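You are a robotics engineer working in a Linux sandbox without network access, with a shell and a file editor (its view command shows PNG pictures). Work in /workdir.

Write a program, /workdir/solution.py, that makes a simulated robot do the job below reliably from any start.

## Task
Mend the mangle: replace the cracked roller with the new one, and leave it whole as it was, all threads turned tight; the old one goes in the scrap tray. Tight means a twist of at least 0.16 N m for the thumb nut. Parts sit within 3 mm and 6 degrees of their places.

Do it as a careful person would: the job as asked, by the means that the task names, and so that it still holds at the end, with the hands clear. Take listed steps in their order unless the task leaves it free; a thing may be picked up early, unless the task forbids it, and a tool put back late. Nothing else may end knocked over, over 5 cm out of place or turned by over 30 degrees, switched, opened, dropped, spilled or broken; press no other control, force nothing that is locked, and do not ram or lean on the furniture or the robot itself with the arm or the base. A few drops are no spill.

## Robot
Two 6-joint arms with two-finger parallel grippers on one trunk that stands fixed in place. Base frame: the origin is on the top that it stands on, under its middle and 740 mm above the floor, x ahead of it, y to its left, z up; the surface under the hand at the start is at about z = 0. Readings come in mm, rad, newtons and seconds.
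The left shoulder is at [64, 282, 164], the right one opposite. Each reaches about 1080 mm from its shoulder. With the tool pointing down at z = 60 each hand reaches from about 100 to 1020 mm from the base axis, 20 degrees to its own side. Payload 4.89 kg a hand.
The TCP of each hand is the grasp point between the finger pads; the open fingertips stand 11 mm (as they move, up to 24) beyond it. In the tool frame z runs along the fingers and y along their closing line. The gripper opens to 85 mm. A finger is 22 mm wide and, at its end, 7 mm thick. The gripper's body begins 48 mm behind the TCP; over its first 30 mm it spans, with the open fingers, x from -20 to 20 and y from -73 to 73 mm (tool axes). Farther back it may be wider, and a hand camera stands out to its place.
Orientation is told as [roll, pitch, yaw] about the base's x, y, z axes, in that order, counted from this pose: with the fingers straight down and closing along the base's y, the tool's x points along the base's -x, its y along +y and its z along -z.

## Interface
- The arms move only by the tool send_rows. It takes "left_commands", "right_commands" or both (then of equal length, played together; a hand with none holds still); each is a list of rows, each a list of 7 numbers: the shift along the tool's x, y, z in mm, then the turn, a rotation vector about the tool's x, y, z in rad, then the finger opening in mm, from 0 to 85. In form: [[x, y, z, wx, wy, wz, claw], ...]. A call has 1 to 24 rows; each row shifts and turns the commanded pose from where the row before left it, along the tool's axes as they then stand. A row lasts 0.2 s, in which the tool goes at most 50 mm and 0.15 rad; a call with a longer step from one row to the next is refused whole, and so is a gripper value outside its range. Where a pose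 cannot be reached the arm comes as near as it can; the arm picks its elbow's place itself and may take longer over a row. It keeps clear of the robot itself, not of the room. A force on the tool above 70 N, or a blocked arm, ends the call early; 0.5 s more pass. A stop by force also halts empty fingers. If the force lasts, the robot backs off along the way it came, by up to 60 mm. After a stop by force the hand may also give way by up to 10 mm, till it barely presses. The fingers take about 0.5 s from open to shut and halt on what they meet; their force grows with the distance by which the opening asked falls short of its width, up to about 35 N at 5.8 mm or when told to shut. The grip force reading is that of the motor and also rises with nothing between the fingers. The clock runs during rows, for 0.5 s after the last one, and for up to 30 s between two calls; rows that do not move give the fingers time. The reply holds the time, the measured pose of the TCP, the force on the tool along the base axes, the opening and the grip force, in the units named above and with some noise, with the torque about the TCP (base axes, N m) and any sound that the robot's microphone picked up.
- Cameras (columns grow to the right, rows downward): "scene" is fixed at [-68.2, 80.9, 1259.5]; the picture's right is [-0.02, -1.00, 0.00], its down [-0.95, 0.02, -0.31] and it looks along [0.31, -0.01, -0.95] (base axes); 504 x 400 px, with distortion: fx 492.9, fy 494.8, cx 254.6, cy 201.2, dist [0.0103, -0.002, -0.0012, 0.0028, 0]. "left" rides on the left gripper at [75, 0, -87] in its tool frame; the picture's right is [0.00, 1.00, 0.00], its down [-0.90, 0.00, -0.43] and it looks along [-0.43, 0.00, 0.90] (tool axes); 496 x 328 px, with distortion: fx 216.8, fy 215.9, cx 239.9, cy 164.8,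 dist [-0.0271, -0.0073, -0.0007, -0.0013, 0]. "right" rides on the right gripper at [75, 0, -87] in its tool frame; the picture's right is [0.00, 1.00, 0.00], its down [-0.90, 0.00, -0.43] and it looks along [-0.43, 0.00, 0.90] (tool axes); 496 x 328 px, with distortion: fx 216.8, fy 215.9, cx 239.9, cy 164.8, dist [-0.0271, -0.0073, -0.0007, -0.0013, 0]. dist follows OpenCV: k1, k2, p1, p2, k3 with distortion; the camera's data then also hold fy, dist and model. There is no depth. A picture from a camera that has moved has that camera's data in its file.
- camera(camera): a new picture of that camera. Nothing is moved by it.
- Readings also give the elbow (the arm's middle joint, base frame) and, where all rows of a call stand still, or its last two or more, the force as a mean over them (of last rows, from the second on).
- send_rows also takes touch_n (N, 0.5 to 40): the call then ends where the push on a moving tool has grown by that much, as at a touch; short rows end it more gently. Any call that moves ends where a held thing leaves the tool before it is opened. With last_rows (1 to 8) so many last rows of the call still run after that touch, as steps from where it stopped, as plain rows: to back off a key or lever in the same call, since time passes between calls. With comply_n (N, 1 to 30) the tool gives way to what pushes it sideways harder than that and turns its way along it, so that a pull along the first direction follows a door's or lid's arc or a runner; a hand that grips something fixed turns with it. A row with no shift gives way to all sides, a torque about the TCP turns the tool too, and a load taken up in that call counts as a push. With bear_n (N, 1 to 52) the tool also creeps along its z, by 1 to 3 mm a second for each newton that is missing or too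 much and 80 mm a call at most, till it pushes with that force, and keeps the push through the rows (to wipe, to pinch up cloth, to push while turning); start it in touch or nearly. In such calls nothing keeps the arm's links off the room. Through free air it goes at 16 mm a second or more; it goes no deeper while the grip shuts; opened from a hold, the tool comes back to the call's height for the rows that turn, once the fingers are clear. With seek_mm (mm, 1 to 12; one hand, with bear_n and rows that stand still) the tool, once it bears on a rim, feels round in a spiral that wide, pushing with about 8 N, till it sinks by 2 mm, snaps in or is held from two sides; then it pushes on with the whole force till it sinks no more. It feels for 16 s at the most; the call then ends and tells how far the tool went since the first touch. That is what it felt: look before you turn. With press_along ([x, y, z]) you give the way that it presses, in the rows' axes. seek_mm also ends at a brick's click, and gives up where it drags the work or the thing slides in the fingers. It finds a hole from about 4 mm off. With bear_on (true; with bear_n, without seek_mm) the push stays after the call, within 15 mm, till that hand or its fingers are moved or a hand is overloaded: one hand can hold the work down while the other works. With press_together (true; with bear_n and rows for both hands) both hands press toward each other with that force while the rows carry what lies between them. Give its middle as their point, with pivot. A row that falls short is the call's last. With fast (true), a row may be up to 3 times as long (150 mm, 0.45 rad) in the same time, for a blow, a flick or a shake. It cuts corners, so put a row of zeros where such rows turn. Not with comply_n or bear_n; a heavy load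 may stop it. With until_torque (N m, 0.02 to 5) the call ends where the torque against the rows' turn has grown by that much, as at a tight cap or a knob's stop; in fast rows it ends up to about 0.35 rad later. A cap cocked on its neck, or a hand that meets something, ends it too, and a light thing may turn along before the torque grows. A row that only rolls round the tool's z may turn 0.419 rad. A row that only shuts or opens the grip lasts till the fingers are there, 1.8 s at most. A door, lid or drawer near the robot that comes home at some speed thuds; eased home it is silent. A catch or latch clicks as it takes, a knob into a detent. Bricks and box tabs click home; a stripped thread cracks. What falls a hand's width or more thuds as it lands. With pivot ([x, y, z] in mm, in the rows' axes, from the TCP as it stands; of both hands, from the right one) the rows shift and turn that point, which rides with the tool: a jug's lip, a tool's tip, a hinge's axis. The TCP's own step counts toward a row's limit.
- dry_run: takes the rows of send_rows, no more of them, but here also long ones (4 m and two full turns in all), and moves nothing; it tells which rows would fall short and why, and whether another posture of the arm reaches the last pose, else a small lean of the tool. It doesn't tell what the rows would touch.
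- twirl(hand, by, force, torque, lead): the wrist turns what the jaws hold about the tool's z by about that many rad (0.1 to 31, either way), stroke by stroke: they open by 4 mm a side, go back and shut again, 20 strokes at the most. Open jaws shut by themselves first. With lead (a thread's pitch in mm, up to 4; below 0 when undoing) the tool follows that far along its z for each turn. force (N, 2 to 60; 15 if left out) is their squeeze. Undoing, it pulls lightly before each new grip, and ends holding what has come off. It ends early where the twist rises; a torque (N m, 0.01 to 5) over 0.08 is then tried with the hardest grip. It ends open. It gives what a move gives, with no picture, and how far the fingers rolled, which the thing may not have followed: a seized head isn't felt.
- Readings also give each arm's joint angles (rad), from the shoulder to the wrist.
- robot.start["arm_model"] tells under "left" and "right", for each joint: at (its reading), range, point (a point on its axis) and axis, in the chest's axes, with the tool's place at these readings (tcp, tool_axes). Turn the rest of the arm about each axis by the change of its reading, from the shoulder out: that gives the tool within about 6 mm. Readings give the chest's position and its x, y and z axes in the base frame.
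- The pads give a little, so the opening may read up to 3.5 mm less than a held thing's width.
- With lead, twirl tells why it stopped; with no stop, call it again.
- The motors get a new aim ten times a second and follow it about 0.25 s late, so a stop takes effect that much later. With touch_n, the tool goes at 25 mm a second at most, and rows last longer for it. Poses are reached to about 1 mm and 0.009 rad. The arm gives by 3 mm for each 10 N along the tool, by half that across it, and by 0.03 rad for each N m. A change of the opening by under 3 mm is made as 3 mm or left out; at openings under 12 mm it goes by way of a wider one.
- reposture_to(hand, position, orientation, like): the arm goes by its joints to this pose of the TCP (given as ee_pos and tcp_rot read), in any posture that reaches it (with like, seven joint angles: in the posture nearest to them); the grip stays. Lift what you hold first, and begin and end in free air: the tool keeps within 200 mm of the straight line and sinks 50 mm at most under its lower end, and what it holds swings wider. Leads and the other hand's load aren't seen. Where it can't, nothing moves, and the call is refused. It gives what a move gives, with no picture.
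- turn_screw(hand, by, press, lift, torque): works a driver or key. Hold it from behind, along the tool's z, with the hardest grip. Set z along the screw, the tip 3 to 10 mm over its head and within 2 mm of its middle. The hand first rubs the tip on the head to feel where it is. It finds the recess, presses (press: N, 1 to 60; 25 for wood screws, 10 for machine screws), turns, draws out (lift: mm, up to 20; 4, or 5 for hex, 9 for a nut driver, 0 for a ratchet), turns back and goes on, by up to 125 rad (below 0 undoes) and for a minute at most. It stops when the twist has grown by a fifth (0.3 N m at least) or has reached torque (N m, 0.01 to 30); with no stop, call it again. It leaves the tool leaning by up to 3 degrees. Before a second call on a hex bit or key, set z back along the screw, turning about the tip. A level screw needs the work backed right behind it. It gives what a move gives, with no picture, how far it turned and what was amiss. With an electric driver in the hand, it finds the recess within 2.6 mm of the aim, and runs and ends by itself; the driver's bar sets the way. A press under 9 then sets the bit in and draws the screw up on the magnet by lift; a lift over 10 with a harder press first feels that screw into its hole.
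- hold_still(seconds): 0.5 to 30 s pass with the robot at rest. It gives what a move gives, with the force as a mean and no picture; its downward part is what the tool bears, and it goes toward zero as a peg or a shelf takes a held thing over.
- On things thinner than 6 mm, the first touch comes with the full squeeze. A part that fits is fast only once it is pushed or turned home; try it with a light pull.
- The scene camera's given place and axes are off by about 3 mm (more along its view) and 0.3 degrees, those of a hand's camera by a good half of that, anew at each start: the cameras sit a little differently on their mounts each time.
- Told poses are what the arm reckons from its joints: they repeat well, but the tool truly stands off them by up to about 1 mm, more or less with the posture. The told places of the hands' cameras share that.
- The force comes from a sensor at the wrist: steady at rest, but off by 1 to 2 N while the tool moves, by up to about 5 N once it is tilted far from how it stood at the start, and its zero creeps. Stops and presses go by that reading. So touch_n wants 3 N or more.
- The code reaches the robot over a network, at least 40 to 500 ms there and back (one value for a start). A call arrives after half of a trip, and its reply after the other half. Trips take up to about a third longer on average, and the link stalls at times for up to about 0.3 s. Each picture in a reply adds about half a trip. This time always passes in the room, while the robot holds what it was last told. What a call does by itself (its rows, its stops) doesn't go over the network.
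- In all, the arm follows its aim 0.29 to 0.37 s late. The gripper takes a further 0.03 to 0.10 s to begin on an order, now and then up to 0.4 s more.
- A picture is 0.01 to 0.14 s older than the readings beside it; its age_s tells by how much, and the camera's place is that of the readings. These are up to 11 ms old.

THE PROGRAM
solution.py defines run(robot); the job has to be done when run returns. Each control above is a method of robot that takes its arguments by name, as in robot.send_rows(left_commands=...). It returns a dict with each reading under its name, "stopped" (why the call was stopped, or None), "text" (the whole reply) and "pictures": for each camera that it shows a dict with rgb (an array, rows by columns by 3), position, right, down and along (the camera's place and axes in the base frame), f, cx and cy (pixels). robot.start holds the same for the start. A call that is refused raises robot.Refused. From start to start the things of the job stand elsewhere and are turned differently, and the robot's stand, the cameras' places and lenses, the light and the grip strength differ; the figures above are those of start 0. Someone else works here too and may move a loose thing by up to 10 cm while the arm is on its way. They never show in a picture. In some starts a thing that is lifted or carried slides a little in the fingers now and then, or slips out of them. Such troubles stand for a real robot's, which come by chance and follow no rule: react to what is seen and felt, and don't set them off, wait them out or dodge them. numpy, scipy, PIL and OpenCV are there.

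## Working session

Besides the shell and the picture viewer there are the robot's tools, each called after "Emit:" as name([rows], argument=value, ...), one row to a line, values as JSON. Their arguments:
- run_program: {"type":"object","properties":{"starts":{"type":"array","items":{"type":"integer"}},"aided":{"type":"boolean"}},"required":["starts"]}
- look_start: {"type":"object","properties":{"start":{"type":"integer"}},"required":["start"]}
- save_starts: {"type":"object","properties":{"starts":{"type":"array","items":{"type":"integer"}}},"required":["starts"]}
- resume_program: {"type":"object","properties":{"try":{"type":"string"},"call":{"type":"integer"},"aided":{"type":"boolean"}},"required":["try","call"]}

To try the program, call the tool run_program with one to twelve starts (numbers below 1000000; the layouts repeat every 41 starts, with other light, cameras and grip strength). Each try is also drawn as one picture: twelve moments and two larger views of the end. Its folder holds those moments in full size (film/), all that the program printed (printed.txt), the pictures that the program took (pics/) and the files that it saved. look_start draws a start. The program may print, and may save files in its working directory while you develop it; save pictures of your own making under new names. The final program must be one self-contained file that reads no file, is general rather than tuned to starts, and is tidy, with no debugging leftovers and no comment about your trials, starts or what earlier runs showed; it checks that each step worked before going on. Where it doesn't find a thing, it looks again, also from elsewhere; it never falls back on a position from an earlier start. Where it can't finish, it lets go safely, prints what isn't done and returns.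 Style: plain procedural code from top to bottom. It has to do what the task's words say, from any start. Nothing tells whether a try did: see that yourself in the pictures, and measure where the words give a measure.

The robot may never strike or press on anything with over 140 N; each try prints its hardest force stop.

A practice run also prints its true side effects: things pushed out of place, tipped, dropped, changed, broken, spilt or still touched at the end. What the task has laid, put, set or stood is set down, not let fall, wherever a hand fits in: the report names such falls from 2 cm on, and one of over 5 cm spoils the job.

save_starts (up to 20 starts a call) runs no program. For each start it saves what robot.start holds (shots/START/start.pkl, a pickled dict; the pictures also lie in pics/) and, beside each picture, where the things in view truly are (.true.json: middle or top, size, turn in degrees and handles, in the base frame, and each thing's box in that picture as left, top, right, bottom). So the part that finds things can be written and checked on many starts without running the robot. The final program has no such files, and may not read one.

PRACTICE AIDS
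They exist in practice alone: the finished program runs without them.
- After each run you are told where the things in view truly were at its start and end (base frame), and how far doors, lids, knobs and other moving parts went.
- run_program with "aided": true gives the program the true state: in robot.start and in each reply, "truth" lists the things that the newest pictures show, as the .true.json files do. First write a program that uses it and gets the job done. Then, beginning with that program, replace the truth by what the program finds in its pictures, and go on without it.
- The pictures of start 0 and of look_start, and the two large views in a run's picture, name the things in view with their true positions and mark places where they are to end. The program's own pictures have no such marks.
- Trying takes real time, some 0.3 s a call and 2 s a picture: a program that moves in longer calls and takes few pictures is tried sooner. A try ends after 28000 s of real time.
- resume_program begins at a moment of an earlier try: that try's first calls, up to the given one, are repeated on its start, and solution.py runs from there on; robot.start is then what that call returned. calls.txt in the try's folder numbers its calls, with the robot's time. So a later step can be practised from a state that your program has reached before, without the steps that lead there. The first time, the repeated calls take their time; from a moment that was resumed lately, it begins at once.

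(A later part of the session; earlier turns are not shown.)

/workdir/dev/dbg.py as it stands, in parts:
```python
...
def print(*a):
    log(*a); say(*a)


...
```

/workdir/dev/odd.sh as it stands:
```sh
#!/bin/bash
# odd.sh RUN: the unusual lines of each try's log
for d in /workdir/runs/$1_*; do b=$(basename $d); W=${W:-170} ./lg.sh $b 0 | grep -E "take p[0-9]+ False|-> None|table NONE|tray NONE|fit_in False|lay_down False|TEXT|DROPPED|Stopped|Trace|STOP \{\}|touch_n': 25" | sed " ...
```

Emit:
run_program(starts=[700112,700113,700114,700115,700116,700117,700118,700119,700120,700121,700122,700123], aided=true)

```text
start 700112: the program ran to its end; ended at 1066 s after 523 calls; force stops 0; side effects: none; picture: runs/054_start700112/film.png
truly, at the start (base frame, mm): new roller middle [389.0, 389.0, 21.0], turned 105.0 degrees; bearing block middle [248.0, 350.0, 166.0], turned -90.0 degrees; bearing block middle [248.0, 150.0, 166.0], turned -90.0 degrees; yoke bar middle [248.0, 250.0, 201.0], turned -90.0 degrees; thumb nut middle [248.0, 387.0, 217.0], turned -90.0 degrees; thumb nut middle [248.0, 113.0, 217.0], turned -90.0 degrees; cracked roller middle [248.0, 250.0, 130.0], turned -90.0 degrees; scrap top [268.0, -95.0, 4.0], turned -90.0 degrees; cranked lower roller middle [248.0, 231.0, 84.0], turned to -0.0 degrees (shut 0.0, open 360.0); scrap tray middle [268.0, -95.0, 15.0], turned -90.0 degrees
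truly, at the end (base frame, mm): new roller middle [248.0, 251.0, 130.0], turned 90.0 degrees; bearing block middle [248.0, 350.0, 166.0], turned -90.0 degrees; bearing block middle [248.0, 150.0, 166.0], turned -90.0 degrees; yoke bar middle [247.0, 251.0, 201.0], turned -90.0 degrees; thumb nut middle [248.0, 387.0, 217.0], turned -115.0 degrees; thumb nut middle [248.0, 113.0, 217.0], turned 65.0 degrees; cracked roller middle [269.0, -92.0, 25.0], turned 180.0 degrees
truly, parts that move: cranked lower roller turns from 0 (shut) to 360 (open) degrees: -0 at the start, -0.4 to -0 on the way, -0.4 at the end
the right nut is tight at 0.48 N m
the left nut is tight at 0.43 N m
The mangle is mended.

start 700113: the program ran to its end; ended at 1262 s after 539 calls; force stops 0; side effects: none; picture: runs/054_start700113/film.png
truly, at the start (base frame, mm): new roller middle [345.0, 18.0, 21.0], turned -168.0 degrees; bearing block middle [349.0, -150.0, 166.0], turned -90.0 degrees; bearing block middle [349.0, -349.0, 166.0], turned -90.0 degrees; yoke bar middle [348.0, -251.0, 201.0], turned -90.0 degrees; thumb nut middle [348.0, -113.0, 217.0], turned -90.0 degrees; thumb nut middle [349.0, -387.0, 217.0], turned -90.0 degrees; cracked roller middle [348.0, -249.0, 130.0], turned -90.0 degrees; scrap top [369.0, -595.0, 4.0], turned -90.0 degrees; mangle leaflet middle [639.0, 70.0, 133.0], turned -80.0 degrees; roller cradle middle [357.0, 85.0, 13.0], turned 3.0 degrees; cranked lower roller middle [348.0, -269.0, 84.0], turned to -12.3 degrees (shut 0.0, open 360.0)
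truly, at the end (base frame, mm): new roller middle [349.0, -249.0, 130.0], turned -90.0 degrees; bearing block middle [348.0, -150.0, 166.0], turned -90.0 degrees; bearing block middle [348.0, -350.0, 166.0], turned -90.0 degrees; yoke bar middle [349.0, -250.0, 201.0], turned -90.0 degrees; thumb nut middle [348.0, -113.0, 217.0], turned -115.0 degrees; thumb nut middle [349.0, -387.0, 217.0], turned -114.0 degrees; cracked roller middle [370.0, -594.0, 25.0], turned 180.0 degrees; scrap top [369.0, -595.0, 4.0], turned -90.0 degrees
truly, parts that move: cranked lower roller turns from 0 (shut) to 360 (open) degrees: -12.3 at the start, -12.3 to -12.2 on the way, -12.2 at the end
DROPPED the right block
DROPPED the left block
the right nut is tight at 0.49 N m
the left nut is tight at 0.60 N m
The mangle is mended.

start 700114: the program ran to its end; ended at 991 s after 506 calls; force stops 0; side effects: none; picture: runs/054_start700114/film.png
truly, at the start (base frame, mm): new roller middle [245.0, 138.0, 33.0], turned -171.0 degrees; bearing block middle [298.0, 100.0, 166.0], turned -90.0 degrees; bearing block middle [298.0, -100.0, 166.0], turned -90.0 degrees; yoke bar middle [297.0, 0.0, 201.0], turned -90.0 degrees; thumb nut middle [298.0, 137.0, 217.0], turned -90.0 degrees; thumb nut middle [298.0, -137.0, 217.0], turned -90.0 degrees; cracked roller middle [299.0, 0.0, 130.0], turned -90.0 degrees; scrap top [318.0, -345.0, 4.0], turned -90.0 degrees; mangle leaflet middle [560.0, 255.0, 133.0], turned -95.0 degrees; cranked lower roller middle [298.0, -19.0, 84.0], turned to 0.0 degrees (shut 0.0, open 360.0)
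truly, at the end (base frame, mm): new roller middle [299.0, 1.0, 130.0], turned -90.0 degrees; bearing block middle [297.0, 100.0, 166.0], turned -90.0 degrees; bearing block middle [299.0, -100.0, 166.0], turned -90.0 degrees; yoke bar middle [298.0, 0.0, 201.0], turned -90.0 degrees; thumb nut middle [298.0, 137.0, 217.0], turned -101.0 degrees; thumb nut middle [298.0, -137.0, 217.0], turned 65.0 degrees; cracked roller middle [316.0, -348.0, 25.0], turned -180.0 degrees; scrap top [318.0, -345.0, 4.0], turned -90.0 degrees
truly, parts that move: cranked lower roller turns from 0 (shut) to 360 (open) degrees: 0 at the start, 0 to 0.3 on the way, 0.3 at the end
the right nut is tight at 0.43 N m
the left nut is tight at 0.56 N m
The mangle is mended.

start 700115: the program ran to its end; ended at 943 s after 471 calls; force stops 0; side effects: none; picture: runs/054_start700115/film.png
truly, at the start (base frame, mm): new roller middle [341.0, 259.0, 21.0], turned 174.0 degrees; bearing block middle [348.0, 150.0, 166.0], turned -90.0 degrees; bearing block middle [348.0, -50.0, 166.0], turned -90.0 degrees; yoke bar middle [347.0, 50.0, 201.0], turned -90.0 degrees; thumb nut middle [348.0, 187.0, 217.0], turned -90.0 degrees; thumb nut middle [348.0, -87.0, 217.0], turned -90.0 degrees; cracked roller middle [349.0, 50.0, 130.0], turned -90.0 degrees; scrap top [368.0, -295.0, 4.0], turned -90.0 degrees; cranked lower roller middle [348.0, 31.0, 84.0], turned to 0.0 degrees (shut 0.0, open 360.0)
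truly, at the end (base frame, mm): new roller middle [348.0, 51.0, 130.0], turned 90.0 degrees; bearing block middle [347.0, 150.0, 166.0], turned -90.0 degrees; bearing block middle [347.0, -49.0, 166.0], turned -90.0 degrees; yoke bar middle [347.0, 50.0, 201.0], turned -90.0 degrees; thumb nut middle [348.0, 187.0, 217.0], turned 66.0 degrees; thumb nut middle [348.0, -87.0, 217.0], turned -149.0 degrees; cracked roller middle [368.0, -296.0, 25.0], turned -180.0 degrees; scrap top [368.0, -295.0, 4.0], turned -90.0 degrees
truly, parts that move: cranked lower roller turns from 0 (shut) to 360 (open) degrees: 0 at the start, 0 to 0.4 on the way, 0.4 at the end
the right nut is tight at 0.50 N m
the left nut is tight at 0.43 N m
The mangle is mended.

start 700116: the program ran to its end; ended at 1126 s after 538 calls; force stops 0; side effects: none; picture: runs/054_start700116/film.png
truly, at the start (base frame, mm): new roller middle [227.0, 237.0, 21.0], turned 23.0 degrees; bearing block middle [298.0, 150.0, 166.0], turned -90.0 degrees; bearing block middle [298.0, -50.0, 166.0], turned -90.0 degrees; yoke bar middle [297.0, 50.0, 201.0], turned -90.0 degrees; thumb nut middle [298.0, 187.0, 217.0], turned -90.0 degrees; thumb nut middle [298.0, -87.0, 217.0], turned -90.0 degrees; cracked roller middle [299.0, 50.0, 130.0], turned -90.0 degrees; scrap top [318.0, -295.0, 4.0], turned -90.0 degrees; cranked lower roller middle [298.0, 31.0, 84.0], turned to 0.0 degrees (shut 0.0, open 360.0); mangle leaflet middle [523.0, 450.0, 133.0], turned -86.0 degrees
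truly, at the end (base frame, mm): new roller middle [297.0, 51.0, 130.0], turned 90.0 degrees; bearing block middle [299.0, 150.0, 166.0], turned -90.0 degrees; bearing block middle [299.0, -50.0, 166.0], turned -90.0 degrees; yoke bar middle [297.0, 49.0, 201.0], turned -90.0 degrees; thumb nut middle [298.0, 187.0, 217.0], turned -84.0 degrees; thumb nut middle [298.0, -87.0, 217.0], turned -159.0 degrees; cracked roller middle [317.0, -294.0, 25.0], turned 179.0 degrees; scrap top [318.0, -295.0, 4.0], turned -90.0 degrees
truly, parts that move: cranked lower roller turns from 0 (shut) to 360 (open) degrees: 0 at the start, -0.8 to 0 on the way, -0.8 at the end
DROPPED the right block
the right nut is tight at 0.60 N m
the left nut is tight at 0.48 N m
The mangle is mended.

start 700117: the program ran to its end; ended at 922 s after 485 calls; force stops 0; side effects: none; picture: runs/054_start700117/film.png
truly, at the start (base frame, mm): new roller middle [398.0, 16.0, 21.0], turned 171.0 degrees; bearing block middle [349.0, -150.0, 166.0], turned -90.0 degrees; bearing block middle [349.0, -350.0, 166.0], turned -90.0 degrees; yoke bar middle [348.0, -251.0, 201.0], turned -90.0 degrees; thumb nut middle [348.0, -113.0, 217.0], turned -89.0 degrees; thumb nut middle [349.0, -387.0, 217.0], turned -90.0 degrees; cracked roller middle [348.0, -249.0, 130.0], turned -90.0 degrees; scrap top [369.0, -595.0, 4.0], turned -90.0 degrees; cranked lower roller middle [348.0, -269.0, 84.0], turned to -12.3 degrees (shut 0.0, open 360.0); mangle leaflet middle [629.0, 49.0, 133.0], turned -90.0 degrees; roller cradle middle [358.0, 80.0, 13.0], turned 0.0 degrees
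truly, at the end (base frame, mm): new roller middle [349.0, -248.0, 130.0], turned -90.0 degrees; bearing block middle [349.0, -150.0, 166.0], turned -90.0 degrees; bearing block middle [349.0, -350.0, 166.0], turned -90.0 degrees; yoke bar middle [349.0, -251.0, 201.0], turned -90.0 degrees; thumb nut middle [348.0, -113.0, 217.0], turned 66.0 degrees; thumb nut middle [349.0, -387.0, 217.0], turned 67.0 degrees
truly, parts that move: cranked lower roller turns from 0 (shut) to 360 (open) degrees: -12.3 at the start, -12.4 to -12.3 on the way, -12.4 at the end
the right nut is tight at 0.50 N m
the left nut is tight at 0.43 N m
The mangle is mended.

start 700118: the program ran to its end; ended at 1075 s after 487 calls; force stops 0; side effects: none; picture: runs/054_start700118/film.png
truly, at the start (base frame, mm): new roller middle [443.0, 188.0, 21.0], turned 173.0 degrees; bearing block middle [348.0, 100.0, 166.0], turned -90.0 degrees; bearing block middle [348.0, -100.0, 166.0], turned -90.0 degrees; yoke bar middle [347.0, 0.0, 201.0], turned -90.0 degrees; thumb nut middle [348.0, 137.0, 217.0], turned -90.0 degrees; thumb nut middle [348.0, -137.0, 217.0], turned -90.0 degrees; cracked roller middle [349.0, 0.0, 130.0], turned -90.0 degrees; scrap top [368.0, -345.0, 4.0], turned -90.0 degrees; cranked lower roller middle [348.0, -19.0, 84.0], turned to 0.0 degrees (shut 0.0, open 360.0)
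truly, at the end (base frame, mm): new roller middle [349.0, 0.0, 130.0], turned -90.0 degrees; bearing block middle [347.0, 100.0, 166.0], turned -90.0 degrees; yoke bar middle [348.0, -1.0, 201.0], turned -90.0 degrees; thumb nut middle [348.0, 137.0, 217.0], turned 65.0 degrees; cracked roller middle [367.0, -349.0, 25.0], turned 180.0 degrees; scrap top [368.0, -345.0, 4.0], turned -90.0 degrees
truly, parts that move: cranked lower roller turns from 0 (shut) to 360 (open) degrees: 0 at the start, 0 to 0 on the way, 0 at the end
the right nut is tight at 0.62 N m
the left nut is tight at 0.60 N m
The mangle is mended.

start 700119: the program ran to its end; ended at 1144 s after 523 calls; force stops 0; side effects: none; picture: runs/054_start700119/film.png
truly, at the start (base frame, mm): new roller middle [238.0, 227.0, 21.0], turned 17.0 degrees; bearing block middle [298.0, 100.0, 166.0], turned -90.0 degrees; bearing block middle [298.0, -100.0, 166.0], turned -90.0 degrees; yoke bar middle [297.0, 0.0, 201.0], turned -90.0 degrees; thumb nut middle [298.0, 137.0, 217.0], turned -90.0 degrees; thumb nut middle [298.0, -137.0, 217.0], turned -90.0 degrees; cracked roller middle [299.0, 0.0, 130.0], turned -90.0 degrees; scrap top [318.0, -345.0, 4.0], turned -90.0 degrees; mangle leaflet middle [529.0, 370.0, 133.0], turned -86.0 degrees; cranked lower roller middle [298.0, -19.0, 84.0], turned to 0.0 degrees (shut 0.0, open 360.0)
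truly, at the end (base frame, mm): new roller middle [299.0, 1.0, 130.0], turned 90.0 degrees; bearing block middle [297.0, 99.0, 166.0], turned -90.0 degrees; bearing block middle [297.0, -101.0, 166.0], turned -90.0 degrees; yoke bar middle [298.0, 1.0, 201.0], turned -90.0 degrees; thumb nut middle [298.0, 137.0, 217.0], turned -128.0 degrees; thumb nut middle [298.0, -137.0, 217.0], turned -115.0 degrees; cracked roller middle [320.0, -349.0, 25.0], turned -180.0 degrees; scrap top [318.0, -345.0, 4.0], turned -90.0 degrees
truly, parts that move: cranked lower roller turns from 0 (shut) to 360 (open) degrees: 0 at the start, -0.1 to 0 on the way, -0.1 at the end
DROPPED the yoke
the right nut is tight at 0.54 N m
the left nut is tight at 0.47 N m
The mangle is mended.

start 700120: the program ran to its end; ended at 957 s after 477 calls; force stops 0; side effects: none; picture: runs/054_start700120/film.png
truly, at the start (base frame, mm): new roller middle [331.0, 318.0, 21.0], turned 120.0 degrees; bearing block middle [248.0, 250.0, 166.0], turned -90.0 degrees; bearing block middle [248.0, 50.0, 166.0], turned -90.0 degrees; yoke bar middle [247.0, 150.0, 201.0], turned -90.0 degrees; thumb nut middle [248.0, 287.0, 217.0], turned -90.0 degrees; thumb nut middle [248.0, 13.0, 217.0], turned -90.0 degrees; cracked roller middle [249.0, 150.0, 130.0], turned -90.0 degrees; scrap top [268.0, -195.0, 4.0], turned -90.0 degrees; cranked lower roller middle [248.0, 131.0, 84.0], turned to 0.0 degrees (shut 0.0, open 360.0)
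truly, at the end (base frame, mm): new roller middle [249.0, 151.0, 130.0], turned -90.0 degrees; bearing block middle [247.0, 251.0, 166.0], turned -90.0 degrees; bearing block middle [247.0, 50.0, 166.0], turned -90.0 degrees; yoke bar middle [248.0, 151.0, 201.0], turned -90.0 degrees; thumb nut middle [248.0, 287.0, 217.0], turned -114.0 degrees
truly, parts that move: cranked lower roller turns from 0 (shut) to 360 (open) degrees: 0 at the start, 0 to 0.2 on the way, 0.2 at the end
the right nut is tight at 0.46 N m
the left nut is tight at 0.56 N m
The mangle is mended.

start 700121: the program ran to its end; ended at 1222 s after 613 calls; force stops 0; side effects: none; picture: runs/054_start700121/film.png
truly, at the start (base frame, mm): new roller middle [326.0, 296.0, 21.0], turned 96.0 degrees; bearing block middle [248.0, 250.0, 166.0], turned -90.0 degrees; bearing block middle [248.0, 50.0, 166.0], turned -90.0 degrees; yoke bar middle [247.0, 150.0, 201.0], turned -90.0 degrees; thumb nut middle [248.0, 287.0, 217.0], turned -90.0 degrees; thumb nut middle [248.0, 13.0, 217.0], turned -90.0 degrees; cracked roller middle [249.0, 150.0, 130.0], turned -90.0 degrees; scrap top [268.0, -195.0, 4.0], turned -90.0 degrees
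truly, at the end (base frame, mm): new roller middle [248.0, 150.0, 130.0], turned -90.0 degrees; bearing block middle [248.0, 250.0, 166.0], turned -90.0 degrees; bearing block middle [249.0, 50.0, 166.0], turned -90.0 degrees; yoke bar middle [248.0, 150.0, 201.0], turned -90.0 degrees; thumb nut middle [248.0, 287.0, 217.0], turned -113.0 degrees; thumb nut middle [248.0, 13.0, 217.0], turned -128.0 degrees; cracked roller middle [269.0, -194.0, 25.0], turned -180.0 degrees; scrap top [268.0, -195.0, 4.0], turned -90.0 degrees
truly, parts that move: cranked lower roller turns from 0 (shut) to 360 (open) degrees: 0 at the start, -2.3 to 0.5 on the way, -2.3 at the end
DROPPED the right block
DROPPED the cracked roller
the right nut is tight at 0.43 N m
the left nut is tight at 0.57 N m
The mangle is mended.

start 700122: the program ran to its end; ended at 1048 s after 488 calls; force stops 0; side effects: none; picture: runs/054_start700122/film.png
truly, at the start (base frame, mm): new roller middle [313.0, 307.0, 21.0], turned 32.0 degrees; bearing block middle [348.0, 150.0, 166.0], turned -90.0 degrees; bearing block middle [348.0, -50.0, 166.0], turned -90.0 degrees; yoke bar middle [347.0, 50.0, 201.0], turned -90.0 degrees; thumb nut middle [348.0, 187.0, 217.0], turned -90.0 degrees; thumb nut middle [348.0, -87.0, 217.0], turned -90.0 degrees; cracked roller middle [349.0, 50.0, 130.0], turned -90.0 degrees; scrap top [368.0, -295.0, 4.0], turned -90.0 degrees; cranked lower roller middle [348.0, 31.0, 84.0], turned to 0.0 degrees (shut 0.0, open 360.0); scrap tray middle [368.0, -295.0, 15.0], turned -90.0 degrees
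truly, at the end (base frame, mm): new roller middle [349.0, 49.0, 130.0], turned 90.0 degrees; bearing block middle [348.0, 150.0, 166.0], turned -90.0 degrees; bearing block middle [348.0, -50.0, 166.0], turned -90.0 degrees; yoke bar middle [348.0, 50.0, 201.0], turned -90.0 degrees; thumb nut middle [348.0, 187.0, 217.0], turned 66.0 degrees; thumb nut middle [348.0, -87.0, 217.0], turned 37.0 degrees; cracked roller middle [368.0, -295.0, 25.0], turned -179.0 degrees; scrap top [369.0, -295.0, 4.0], turned -90.0 degrees
truly, parts that move: cranked lower roller turns from 0 (shut) to 360 (open) degrees: 0 at the start, 0 to 0.2 on the way, 0.2 at the end
the right nut is tight at 0.48 N m
the left nut is tight at 0.61 N m
The mangle is mended.

start 700123: the program ran to its end; ended at 984 s after 470 calls; force stops 0; side effects: none; picture: runs/054_start700123/film.png
truly, at the start (base frame, mm): new roller middle [447.0, 131.0, 21.0], turned 98.0 degrees; bearing block middle [348.0, 150.0, 166.0], turned -90.0 degrees; bearing block middle [348.0, -50.0, 166.0], turned -90.0 degrees; yoke bar middle [347.0, 50.0, 201.0], turned -90.0 degrees; thumb nut middle [348.0, 187.0, 217.0], turned -90.0 degrees; thumb nut middle [348.0, -87.0, 217.0], turned -90.0 degrees; cracked roller middle [349.0, 50.0, 130.0], turned -90.0 degrees; scrap top [368.0, -295.0, 4.0], turned -90.0 degrees; mangle leaflet middle [619.0, 281.0, 133.0], turned -89.0 degrees; cranked lower roller middle [348.0, 31.0, 84.0], turned to 0.0 degrees (shut 0.0, open 360.0)
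truly, at the end (base frame, mm): new roller middle [347.0, 50.0, 130.0], turned -90.0 degrees; bearing block middle [349.0, 150.0, 166.0], turned -90.0 degrees; bearing block middle [349.0, -50.0, 166.0], turned -90.0 degrees; yoke bar middle [349.0, 49.0, 201.0], turned -90.0 degrees; thumb nut middle [348.0, 187.0, 217.0], turned -113.0 degrees; thumb nut middle [348.0, -87.0, 217.0], turned 37.0 degrees; cracked roller middle [369.0, -290.0, 25.0], turned 178.0 degrees; scrap top [368.0, -295.0, 4.0], turned -90.0 degrees
truly, parts that move: cranked lower roller turns from 0 (shut) to 360 (open) degrees: 0 at the start, -0.7 to 0 on the way, -0.7 at the end
the right nut is tight at 0.46 N m
the left nut is tight at 0.47 N m
The mangle is mended.
```

```bash
cd /workdir/dev; ./odd.sh 054 | head -30; ./build.sh final; mkdir -p old/v29; cp core.py vis.py mod.py find.py plan.py look.py job.py old/v29/; cp ../solution.py old/v29/final.py; diff old/v28/final.py ../solution.py; awk 'length>120' ../solution.py | wc -l; python3 -m pyflakes ../solution.py 2>&1 | head; grep -n -i -E "truth|pickle|open\(|start [0-9]|debug|trial" ../solution.py; md5sum ../solution.py; ls /workdir/runs | grep -c start6100
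```

```text
113 422 STOP {} held thing left tool; commanded pose is now r [500.1, -289.5, 106.9] [0.002, -0.003, 1.569] F[-0.3, 0.7, 1.5] op 19.9 heard: thud
113 423 DROPPED right block r [499.7, -289.2, 139.8] [0, -0.003, 1.569] F[0.2, 0.2, 1.4] op 0.0 
113 497 DROPPED left block r [230.5, 191.2, 92.8] [0.002, 0.003, -0.002] F[0.2, 1, 1] op 0.0 
113 1061 take p38 False [ 499.8 -169.3 8. ] yaw 180.0 z [0. 0. 1.] | err [-42.2 63.7 0. ] tyaw -114.0 tilt 0 r [500, -169.9, 71.6] [-0.005, 0.004, 0.267] F[-0.1, 0.9, 1.7] op
116 534 take p14 False [227.6 236.6 21. ] yaw -157.2 z [0. 0. 1.] | err [-88.4 -22.4 -0. ] tyaw 23.0 tilt 20 r [223.7, 245.7, 73.2] [0.204, 0, -2.742] F[1, -0.1, 0.1] op 57.9
116 647 DROPPED right block r [406.1, 11.3, 264.9] [0.002, 0.002, 1.972] F[0.9, 1.1, -0.2] op 0.0 heard: thud
119 728 DROPPED yoke r [559.5, -77, 289.8] [-0.009, -0.004, 1.574] F[-0.6, 0.2, -0.8] op 0.0 heard: thud
121 376 DROPPED right block r [440.7, -81, 154.2] [0.003, -0.002, -0.002] F[-0.4, -0.6, 0.3] op 0.0 heard: thud
121 473 DROPPED cracked roller r [246.3, 149.4, 289.1] [0, -0.009, 1.566] F[-0.2, -0.9, 0.2] op 0.0 
121 680 TEXT right joints allow a turn about tool's z of: [3.491, -2.443] / right tool went since first touch: [0.7, -2.1, -0.6]
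121 686 STOP {} none r [468.2, -80.2, 196.9] [0.009, -0.002, 0.323] F[-0.7, -0.1, 0.5] op 85.2 
121 686 TEXT right joints allow a turn about tool's z of: [2.793, -3.142]
1641 ../solution.py
466,467c466,468
< MAST = [((0, 0, 40), np.eye(3), (96, 96, 80)), ((-28, 0, 92), np.eye(3), (212, 62, 32)),
<         ((-108, 0, 560), spin(-0.18 * Y), (60, 60, 920))]
---
> MAST = drum_boxes(23 * Z, np.eye(3), 100, 46) + [
>     box(65 * Z, np.eye(3), (72, 72, 40)), box((-30, 0, 94), np.eye(3), (208, 56, 24)),
>     box((-108, 0, 560), spin(-0.18 * Y), (60, 60, 920))]
913c914
<         styles.append((cost + 16 * abs(skew), hand, yaw, pitch, roll, shift, skew, spare))
---
>         styles.append((cost + 16 * abs(skew) + 50 * abs(roll) * disc, hand, yaw, pitch, roll, shift, skew, spare))
929c930,931
<     if 'roller' in thing['kind'] or (thing['kind'] == 'nut' and abs(R[2, 2]) > 0.7):
---
>     disc = thing['kind'] == 'nut' and abs(R[2, 2]) > 0.7
>     if disc or 'roller' in thing['kind']:
932c934
<     depth = thing['grip'] if R[2, 2] > 0.7 and not pitch else min(thing['grip'], 16.5)
---
>     depth = thing['grip'] if R[2, 2] > 0.7 and not pitch else min(thing['grip'], 10 if disc and roll else 16.5)
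1606c1608
<     world['fixed'] = world['room'] = [box(*solid) for solid in MAST]
---
>     world['fixed'] = world['room'] = list(MAST)
0
python3.13: No module named pyflakes
16e6568be38c96557b493e9402bcfa0b  ../solution.py
0
```

Emit:
run_program(starts=[610001,610004,610008,610011,610015,610018,610022,610025,610029,610032,610036,610039])

```text
start 610001: the program ran to its end; ended at 946 s after 489 calls; force stops 0; side effects: none; picture: runs/055_start610001/film.png
truly, at the start (base frame, mm): new roller middle [238.0, 227.0, 21.0], turned 17.0 degrees; bearing block middle [298.0, 100.0, 166.0], turned -90.0 degrees; bearing block middle [298.0, -100.0, 166.0], turned -90.0 degrees; yoke bar middle [297.0, 0.0, 201.0], turned -90.0 degrees; thumb nut middle [298.0, 137.0, 217.0], turned -90.0 degrees; thumb nut middle [298.0, -137.0, 217.0], turned -90.0 degrees; cracked roller middle [299.0, 0.0, 130.0], turned -90.0 degrees; scrap top [318.0, -345.0, 4.0], turned -90.0 degrees; cranked lower roller middle [298.0, -19.0, 84.0], turned to 0.0 degrees (shut 0.0, open 360.0)
truly, at the end (base frame, mm): new roller middle [299.0, 1.0, 130.0], turned 90.0 degrees; bearing block middle [297.0, 100.0, 166.0], turned -90.0 degrees; bearing block middle [297.0, -100.0, 166.0], turned -90.0 degrees; yoke bar middle [297.0, 0.0, 201.0], turned -90.0 degrees; thumb nut middle [298.0, 137.0, 217.0], turned -127.0 degrees; thumb nut middle [298.0, -137.0, 217.0], turned 66.0 degrees; cracked roller middle [318.0, -348.0, 25.0], turned -180.0 degrees; scrap top [318.0, -345.0, 4.0], turned -90.0 degrees
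truly, parts that move: cranked lower roller turns from 0 (shut) to 360 (open) degrees: 0 at the start, 0 to 0.4 on the way, 0.4 at the end
the right nut is tight at 0.47 N m
the left nut is tight at 0.51 N m
The mangle is mended.

start 610004: the program ran to its end; ended at 1029 s after 489 calls; force stops 0; side effects: none; picture: runs/055_start610004/film.png
truly, at the start (base frame, mm): new roller middle [313.0, 307.0, 21.0], turned 32.0 degrees; bearing block middle [348.0, 150.0, 166.0], turned -90.0 degrees; bearing block middle [348.0, -50.0, 166.0], turned -90.0 degrees; yoke bar middle [347.0, 50.0, 201.0], turned -90.0 degrees; thumb nut middle [348.0, 187.0, 217.0], turned -90.0 degrees; thumb nut middle [348.0, -87.0, 217.0], turned -90.0 degrees; cracked roller middle [349.0, 50.0, 130.0], turned -90.0 degrees; scrap top [368.0, -295.0, 4.0], turned -90.0 degrees; cranked lower roller middle [348.0, 31.0, 84.0], turned to 0.0 degrees (shut 0.0, open 360.0); mangle leaflet middle [633.0, 376.0, 133.0], turned -78.0 degrees
truly, at the end (base frame, mm): new roller middle [349.0, 48.0, 130.0], turned 90.0 degrees; bearing block middle [347.0, 150.0, 166.0], turned -90.0 degrees; bearing block middle [348.0, -50.0, 166.0], turned -90.0 degrees; yoke bar middle [348.0, 51.0, 201.0], turned -90.0 degrees; thumb nut middle [348.0, 187.0, 217.0], turned 66.0 degrees; thumb nut middle [348.0, -87.0, 217.0], turned -143.0 degrees; cracked roller middle [370.0, -298.0, 25.0], turned 179.0 degrees; scrap top [368.0, -295.0, 4.0], turned -90.0 degrees
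truly, parts that move: cranked lower roller turns from 0 (shut) to 360 (open) degrees: 0 at the start, 0 to 0.3 on the way, 0.3 at the end
the right nut is tight at 0.59 N m
the left nut is tight at 0.46 N m
The mangle is mended.

start 610008: the program ran to its end; ended at 1113 s after 577 calls; force stops 0; side effects: none; picture: runs/055_start610008/film.png
truly, at the start (base frame, mm): new roller middle [355.0, 255.0, 36.0], turned 6.0 degrees; bearing block middle [298.0, 50.0, 166.0], turned -90.0 degrees; bearing block middle [298.0, -150.0, 166.0], turned -90.0 degrees; yoke bar middle [298.0, -50.0, 201.0], turned -90.0 degrees; thumb nut middle [298.0, 87.0, 217.0], turned -90.0 degrees; thumb nut middle [298.0, -187.0, 217.0], turned -90.0 degrees; cracked roller middle [298.0, -50.0, 130.0], turned -90.0 degrees; scrap top [318.0, -395.0, 4.0], turned -90.0 degrees; cranked lower roller middle [298.0, -69.0, 84.0], turned to 0.0 degrees (shut 0.0, open 360.0); mangle leaflet middle [630.0, 307.0, 133.0], turned -92.0 degrees; roller cradle middle [355.0, 255.0, 13.0], turned 6.0 degrees
truly, at the end (base frame, mm): new roller middle [299.0, -50.0, 130.0], turned -90.0 degrees; bearing block middle [297.0, 49.0, 166.0], turned -90.0 degrees; bearing block middle [297.0, -150.0, 166.0], turned -90.0 degrees; yoke bar middle [298.0, -49.0, 201.0], turned -90.0 degrees; thumb nut middle [298.0, 87.0, 217.0], turned -107.0 degrees; thumb nut middle [298.0, -187.0, 217.0], turned 66.0 degrees; cracked roller middle [315.0, -396.0, 25.0], turned -180.0 degrees
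truly, parts that move: cranked lower roller turns from 0 (shut) to 360 (open) degrees: 0 at the start, -0.8 to 0.2 on the way, -0.8 at the end
the right nut is tight at 0.44 N m
the left nut is tight at 0.55 N m
The mangle is mended.

start 610011: the program ran to its end; ended at 953 s after 471 calls; force stops 0; side effects: none; picture: runs/055_start610011/film.png
truly, at the start (base frame, mm): new roller middle [283.0, 329.0, 36.0], turned -13.0 degrees; bearing block middle [348.0, 150.0, 166.0], turned -90.0 degrees; bearing block middle [348.0, -50.0, 166.0], turned -90.0 degrees; yoke bar middle [348.0, 50.0, 201.0], turned -90.0 degrees; thumb nut middle [348.0, 187.0, 217.0], turned -90.0 degrees; thumb nut middle [348.0, -87.0, 217.0], turned -90.0 degrees; cracked roller middle [348.0, 50.0, 130.0], turned -90.0 degrees; scrap top [368.0, -295.0, 4.0], turned -90.0 degrees; mangle leaflet middle [572.0, 439.0, 133.0], turned -106.0 degrees; cranked lower roller middle [348.0, 31.0, 84.0], turned to 0.0 degrees (shut 0.0, open 360.0)
truly, at the end (base frame, mm): new roller middle [347.0, 50.0, 130.0], turned 90.0 degrees; bearing block middle [348.0, 149.0, 166.0], turned -90.0 degrees; bearing block middle [348.0, -51.0, 166.0], turned -90.0 degrees; yoke bar middle [348.0, 49.0, 201.0], turned -90.0 degrees; thumb nut middle [348.0, 187.0, 217.0], turned -91.0 degrees; thumb nut middle [348.0, -87.0, 217.0], turned 65.0 degrees; cracked roller middle [369.0, -299.0, 25.0], turned 180.0 degrees; scrap top [368.0, -295.0, 4.0], turned -90.0 degrees
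truly, parts that move: cranked lower roller turns from 0 (shut) to 360 (open) degrees: 0 at the start, 0 to 0.3 on the way, 0.3 at the end
the right nut is tight at 0.47 N m
the left nut is tight at 0.54 N m
The mangle is mended.

start 610015: the program ran to its end; ended at 950 s after 513 calls; force stops 0; side effects: none; picture: runs/055_start610015/film.png
truly, at the start (base frame, mm): new roller middle [277.0, 201.0, 21.0], turned 169.0 degrees; bearing block middle [298.0, 100.0, 166.0], turned -90.0 degrees; bearing block middle [298.0, -100.0, 166.0], turned -90.0 degrees; yoke bar middle [297.0, 0.0, 201.0], turned -90.0 degrees; thumb nut middle [298.0, 137.0, 217.0], turned -90.0 degrees; thumb nut middle [298.0, -137.0, 217.0], turned -90.0 degrees; cracked roller middle [299.0, 0.0, 130.0], turned -90.0 degrees; scrap top [318.0, -345.0, 4.0], turned -90.0 degrees; mangle leaflet middle [553.0, 345.0, 133.0], turned -94.0 degrees; cranked lower roller middle [298.0, -19.0, 84.0], turned to 0.0 degrees (shut 0.0, open 360.0)
truly, at the end (base frame, mm): new roller middle [297.0, 0.0, 130.0], turned 90.0 degrees; bearing block middle [299.0, 99.0, 166.0], turned -90.0 degrees; bearing block middle [299.0, -100.0, 166.0], turned -90.0 degrees; yoke bar middle [299.0, -1.0, 201.0], turned -90.0 degrees; thumb nut middle [298.0, 137.0, 217.0], turned -143.0 degrees; thumb nut middle [298.0, -137.0, 217.0], turned 100.0 degrees; cracked roller middle [316.0, -340.0, 25.0], turned 180.0 degrees; scrap top [318.0, -345.0, 4.0], turned -90.0 degrees
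truly, parts that move: cranked lower roller turns from 0 (shut) to 360 (open) degrees: 0 at the start, -0.6 to 0 on the way, -0.6 at the end
the right nut is tight at 0.60 N m
the left nut is tight at 0.65 N m
The mangle is mended.

start 610018: the program ran to its end; ended at 930 s after 487 calls; force stops 0; side effects: none; picture: runs/055_start610018/film.png
truly, at the start (base frame, mm): new roller middle [202.0, 159.0, 21.0], turned -114.0 degrees; bearing block middle [298.0, 100.0, 166.0], turned -90.0 degrees; bearing block middle [298.0, -100.0, 166.0], turned -90.0 degrees; yoke bar middle [297.0, 0.0, 201.0], turned -90.0 degrees; thumb nut middle [298.0, 137.0, 217.0], turned -90.0 degrees; thumb nut middle [298.0, -137.0, 217.0], turned -90.0 degrees; cracked roller middle [299.0, 0.0, 130.0], turned -90.0 degrees; scrap top [318.0, -345.0, 4.0], turned -90.0 degrees; cranked lower roller middle [298.0, -19.0, 84.0], turned to 0.0 degrees (shut 0.0, open 360.0)
truly, at the end (base frame, mm): new roller middle [297.0, 1.0, 130.0], turned -90.0 degrees; bearing block middle [299.0, 99.0, 166.0], turned -90.0 degrees; bearing block middle [299.0, -100.0, 166.0], turned -90.0 degrees; yoke bar middle [298.0, 1.0, 201.0], turned -90.0 degrees; thumb nut middle [298.0, 137.0, 217.0], turned -145.0 degrees; thumb nut middle [298.0, -137.0, 217.0], turned -115.0 degrees; cracked roller middle [320.0, -350.0, 25.0], turned -180.0 degrees; scrap top [319.0, -345.0, 4.0], turned -90.0 degrees
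truly, parts that move: cranked lower roller turns from 0 (shut) to 360 (open) degrees: 0 at the start, 0 to 0.3 on the way, 0.3 at the end
the right nut is tight at 0.55 N m
the left nut is tight at 0.49 N m
The mangle is mended.

start 610022: the program ran to its end; ended at 1196 s after 486 calls; force stops 0; side effects: none; picture: runs/055_start610022/film.png
truly, at the start (base frame, mm): new roller middle [422.0, 295.0, 21.0], turned -173.0 degrees; bearing block middle [348.0, 150.0, 166.0], turned -90.0 degrees; bearing block middle [348.0, -50.0, 166.0], turned -90.0 degrees; yoke bar middle [347.0, 50.0, 201.0], turned -90.0 degrees; thumb nut middle [348.0, 187.0, 217.0], turned -90.0 degrees; thumb nut middle [348.0, -87.0, 217.0], turned -90.0 degrees; cracked roller middle [349.0, 50.0, 130.0], turned -90.0 degrees; scrap top [368.0, -295.0, 4.0], turned -90.0 degrees; mangle leaflet middle [653.0, 425.0, 133.0], turned -90.0 degrees; cranked lower roller middle [348.0, 31.0, 84.0], turned to 0.0 degrees (shut 0.0, open 360.0); roller cradle middle [358.0, 380.0, 13.0], turned 0.0 degrees
truly, at the end (base frame, mm): new roller middle [348.0, 51.0, 130.0], turned -90.0 degrees; bearing block middle [349.0, 150.0, 166.0], turned -90.0 degrees; bearing block middle [348.0, -49.0, 166.0], turned -90.0 degrees; yoke bar middle [348.0, 50.0, 201.0], turned -90.0 degrees; thumb nut middle [348.0, 187.0, 217.0], turned 66.0 degrees; thumb nut middle [348.0, -87.0, 217.0], turned -144.0 degrees; cracked roller middle [368.0, -298.0, 25.0], turned 180.0 degrees; scrap top [369.0, -295.0, 4.0], turned -90.0 degrees
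truly, parts that move: cranked lower roller turns from 0 (shut) to 360 (open) degrees: 0 at the start, -5.9 to 0.1 on the way, -5.9 at the end
the right nut is tight at 0.53 N m
the left nut is tight at 0.43 N m
The mangle is mended.

start 610025: the program ran to its end; ended at 923 s after 473 calls; force stops 0; side effects: none; picture: runs/055_start610025/film.png
truly, at the start (base frame, mm): new roller middle [442.0, 308.0, 36.0], turned 28.0 degrees; bearing block middle [348.0, 150.0, 166.0], turned -90.0 degrees; bearing block middle [348.0, -50.0, 166.0], turned -90.0 degrees; yoke bar middle [348.0, 50.0, 201.0], turned -90.0 degrees; thumb nut middle [348.0, 187.0, 217.0], turned -90.0 degrees; thumb nut middle [348.0, -87.0, 217.0], turned -90.0 degrees; cracked roller middle [348.0, 50.0, 130.0], turned -90.0 degrees; scrap top [368.0, -295.0, 4.0], turned -90.0 degrees; mangle leaflet middle [664.0, 403.0, 133.0], turned -90.0 degrees; roller cradle middle [442.0, 308.0, 13.0], turned 28.0 degrees; cranked lower roller middle [348.0, 31.0, 84.0], turned to 0.0 degrees (shut 0.0, open 360.0)
truly, at the end (base frame, mm): new roller middle [347.0, 51.0, 130.0], turned -90.0 degrees; bearing block middle [349.0, 149.0, 166.0], turned -90.0 degrees; bearing block middle [349.0, -50.0, 166.0], turned -90.0 degrees; yoke bar middle [348.0, 51.0, 201.0], turned -90.0 degrees; thumb nut middle [348.0, 187.0, 217.0], turned 66.0 degrees; thumb nut middle [348.0, -87.0, 217.0], turned 38.0 degrees; cracked roller middle [368.0, -288.0, 25.0], turned -179.0 degrees; scrap top [368.0, -295.0, 4.0], turned -90.0 degrees
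truly, parts that move: cranked lower roller turns from 0 (shut) to 360 (open) degrees: 0 at the start, 0 to 0.3 on the way, 0.3 at the end
the right nut is tight at 0.44 N m
the left nut is tight at 0.55 N m
The mangle is mended.

start 610029: the program ran to its end; ended at 1148 s after 555 calls; force stops 0; side effects: none; picture: runs/055_start610029/film.png
truly, at the start (base frame, mm): new roller middle [479.0, 154.0, 21.0], turned -91.0 degrees; bearing block middle [248.0, 250.0, 166.0], turned -90.0 degrees; bearing block middle [248.0, 50.0, 166.0], turned -90.0 degrees; yoke bar middle [247.0, 150.0, 201.0], turned -90.0 degrees; thumb nut middle [248.0, 287.0, 217.0], turned -90.0 degrees; thumb nut middle [248.0, 13.0, 217.0], turned -90.0 degrees; cracked roller middle [249.0, 150.0, 130.0], turned -90.0 degrees; scrap top [268.0, -195.0, 4.0], turned -90.0 degrees; cranked lower roller middle [248.0, 131.0, 84.0], turned to 0.0 degrees (shut 0.0, open 360.0); mangle leaflet middle [531.0, 491.0, 133.0], turned -100.0 degrees
truly, at the end (base frame, mm): new roller middle [249.0, 150.0, 130.0], turned 90.0 degrees; bearing block middle [247.0, 250.0, 166.0], turned -90.0 degrees; bearing block middle [247.0, 51.0, 166.0], turned -90.0 degrees; yoke bar middle [248.0, 149.0, 201.0], turned -90.0 degrees; thumb nut middle [248.0, 287.0, 217.0], turned -114.0 degrees; thumb nut middle [248.0, 13.0, 217.0], turned 68.0 degrees; cracked roller middle [268.0, -199.0, 25.0], turned -180.0 degrees; scrap top [268.0, -195.0, 4.0], turned -90.0 degrees
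truly, parts that move: cranked lower roller turns from 0 (shut) to 360 (open) degrees: 0 at the start, 0 to 0.5 on the way, 0.5 at the end
the right nut is tight at 0.45 N m
the left nut is tight at 0.57 N m
The mangle is mended.

start 610032: the program ran to its end; ended at 1056 s after 501 calls; force stops 0; side effects: none; picture: runs/055_start610032/film.png
truly, at the start (base frame, mm): new roller middle [249.0, 240.0, 36.0], turned 6.0 degrees; bearing block middle [298.0, 100.0, 166.0], turned -90.0 degrees; bearing block middle [298.0, -100.0, 166.0], turned -90.0 degrees; yoke bar middle [298.0, 0.0, 201.0], turned -90.0 degrees; thumb nut middle [298.0, 137.0, 217.0], turned -90.0 degrees; thumb nut middle [298.0, -137.0, 217.0], turned -90.0 degrees; cracked roller middle [298.0, 0.0, 130.0], turned -90.0 degrees; scrap top [318.0, -345.0, 4.0], turned -90.0 degrees; cranked lower roller middle [298.0, -19.0, 84.0], turned to 0.0 degrees (shut 0.0, open 360.0); mangle leaflet middle [553.0, 263.0, 133.0], turned -78.0 degrees
truly, at the end (base frame, mm): new roller middle [299.0, 1.0, 130.0], turned 90.0 degrees; bearing block middle [297.0, 100.0, 166.0], turned -90.0 degrees; bearing block middle [298.0, -101.0, 166.0], turned -90.0 degrees; yoke bar middle [297.0, -1.0, 201.0], turned -90.0 degrees; thumb nut middle [298.0, 137.0, 217.0], turned -80.0 degrees; thumb nut middle [298.0, -137.0, 217.0], turned 66.0 degrees; cracked roller middle [319.0, -351.0, 25.0], turned -180.0 degrees; scrap top [318.0, -345.0, 4.0], turned -90.0 degrees
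truly, parts that move: cranked lower roller turns from 0 (shut) to 360 (open) degrees: 0 at the start, 0 to 0 on the way, -0 at the end
the right nut is tight at 0.59 N m
the left nut is tight at 0.45 N m
The mangle is mended.

start 610036: the program ran to its end; ended at 951 s after 509 calls; force stops 0; side effects: none; picture: runs/055_start610036/film.png
truly, at the start (base frame, mm): new roller middle [345.0, 18.0, 21.0], turned -168.0 degrees; bearing block middle [350.0, -150.0, 166.0], turned -90.0 degrees; bearing block middle [350.0, -349.0, 166.0], turned -90.0 degrees; yoke bar middle [349.0, -251.0, 201.0], turned -90.0 degrees; thumb nut middle [348.0, -113.0, 217.0], turned -90.0 degrees; thumb nut middle [349.0, -387.0, 217.0], turned -90.0 degrees; cracked roller middle [348.0, -249.0, 130.0], turned -90.0 degrees; scrap top [369.0, -595.0, 4.0], turned -90.0 degrees; mangle leaflet middle [639.0, 70.0, 133.0], turned -80.0 degrees
truly, at the end (base frame, mm): new roller middle [349.0, -249.0, 130.0], turned -90.0 degrees; bearing block middle [347.0, -150.0, 166.0], turned -90.0 degrees; bearing block middle [348.0, -350.0, 166.0], turned -90.0 degrees; yoke bar middle [348.0, -249.0, 201.0], turned -90.0 degrees; thumb nut middle [348.0, -113.0, 217.0], turned -128.0 degrees; thumb nut middle [349.0, -387.0, 217.0], turned -114.0 degrees; cracked roller middle [369.0, -591.0, 25.0], turned 180.0 degrees; scrap top [369.0, -595.0, 4.0], turned -90.0 degrees
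truly, parts that move: cranked lower roller turns from 0 (shut) to 360 (open) degrees: -12.3 at the start, -12.3 to -12.2 on the way, -12.2 at the end
the right nut is tight at 0.56 N m
the left nut is tight at 0.47 N m
The mangle is mended.

start 610039: the program ran to its end; ended at 998 s after 469 calls; force stops 0; side effects: none; picture: runs/055_start610039/film.png
truly, at the start (base frame, mm): new roller middle [227.0, 237.0, 21.0], turned 23.0 degrees; bearing block middle [298.0, 150.0, 166.0], turned -90.0 degrees; bearing block middle [298.0, -50.0, 166.0], turned -90.0 degrees; yoke bar middle [297.0, 50.0, 201.0], turned -90.0 degrees; thumb nut middle [298.0, 187.0, 217.0], turned -90.0 degrees; thumb nut middle [298.0, -87.0, 217.0], turned -90.0 degrees; cracked roller middle [299.0, 50.0, 130.0], turned -90.0 degrees; scrap top [318.0, -295.0, 4.0], turned -90.0 degrees; mangle leaflet middle [524.0, 450.0, 133.0], turned -86.0 degrees; cranked lower roller middle [298.0, 31.0, 84.0], turned to 0.0 degrees (shut 0.0, open 360.0)
truly, at the end (base frame, mm): new roller middle [299.0, 49.0, 130.0], turned -90.0 degrees; bearing block middle [297.0, 151.0, 166.0], turned -90.0 degrees; bearing block middle [297.0, -50.0, 166.0], turned -90.0 degrees; yoke bar middle [298.0, 50.0, 201.0], turned -90.0 degrees; thumb nut middle [298.0, 187.0, 217.0], turned 65.0 degrees; thumb nut middle [298.0, -87.0, 217.0], turned 40.0 degrees; cracked roller middle [321.0, -301.0, 25.0], turned -179.0 degrees
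truly, parts that move: cranked lower roller turns from 0 (shut) to 360 (open) degrees: 0 at the start, 0 to 0.2 on the way, 0.2 at the end
the right nut is tight at 0.51 N m
the left nut is tight at 0.50 N m
The mangle is mended.
```

```bash
cd /workdir; grep -c hold_still runs/055_*/calls.txt; python3 - <<'EOF'
done={n%41 for n in list(range(700100,700124))+[610001,610004,610008,610011,610015,610018,610022,610025,610029,610032,610036,610039]}
left=[l for l in range(41) if l not in done]; print(left,[next(n for n in range(620000,620100) if n%41==l) for l in left])
EOF
```

```text
runs/055_start610001/calls.txt:0
runs/055_start610004/calls.txt:0
runs/055_start610008/calls.txt:2
runs/055_start610011/calls.txt:0
runs/055_start610015/calls.txt:0
runs/055_start610018/calls.txt:0
runs/055_start610022/calls.txt:0
runs/055_start610025/calls.txt:0
runs/055_start610029/calls.txt:1
runs/055_start610032/calls.txt:0
runs/055_start610036/calls.txt:0
runs/055_start610039/calls.txt:0
[8, 9, 11, 12, 14, 15, 16, 18, 19, 21, 22, 23] [620010, 620011, 620013, 620014, 620016, 620017, 620018, 620020, 620021, 620023, 620024, 620025]
```

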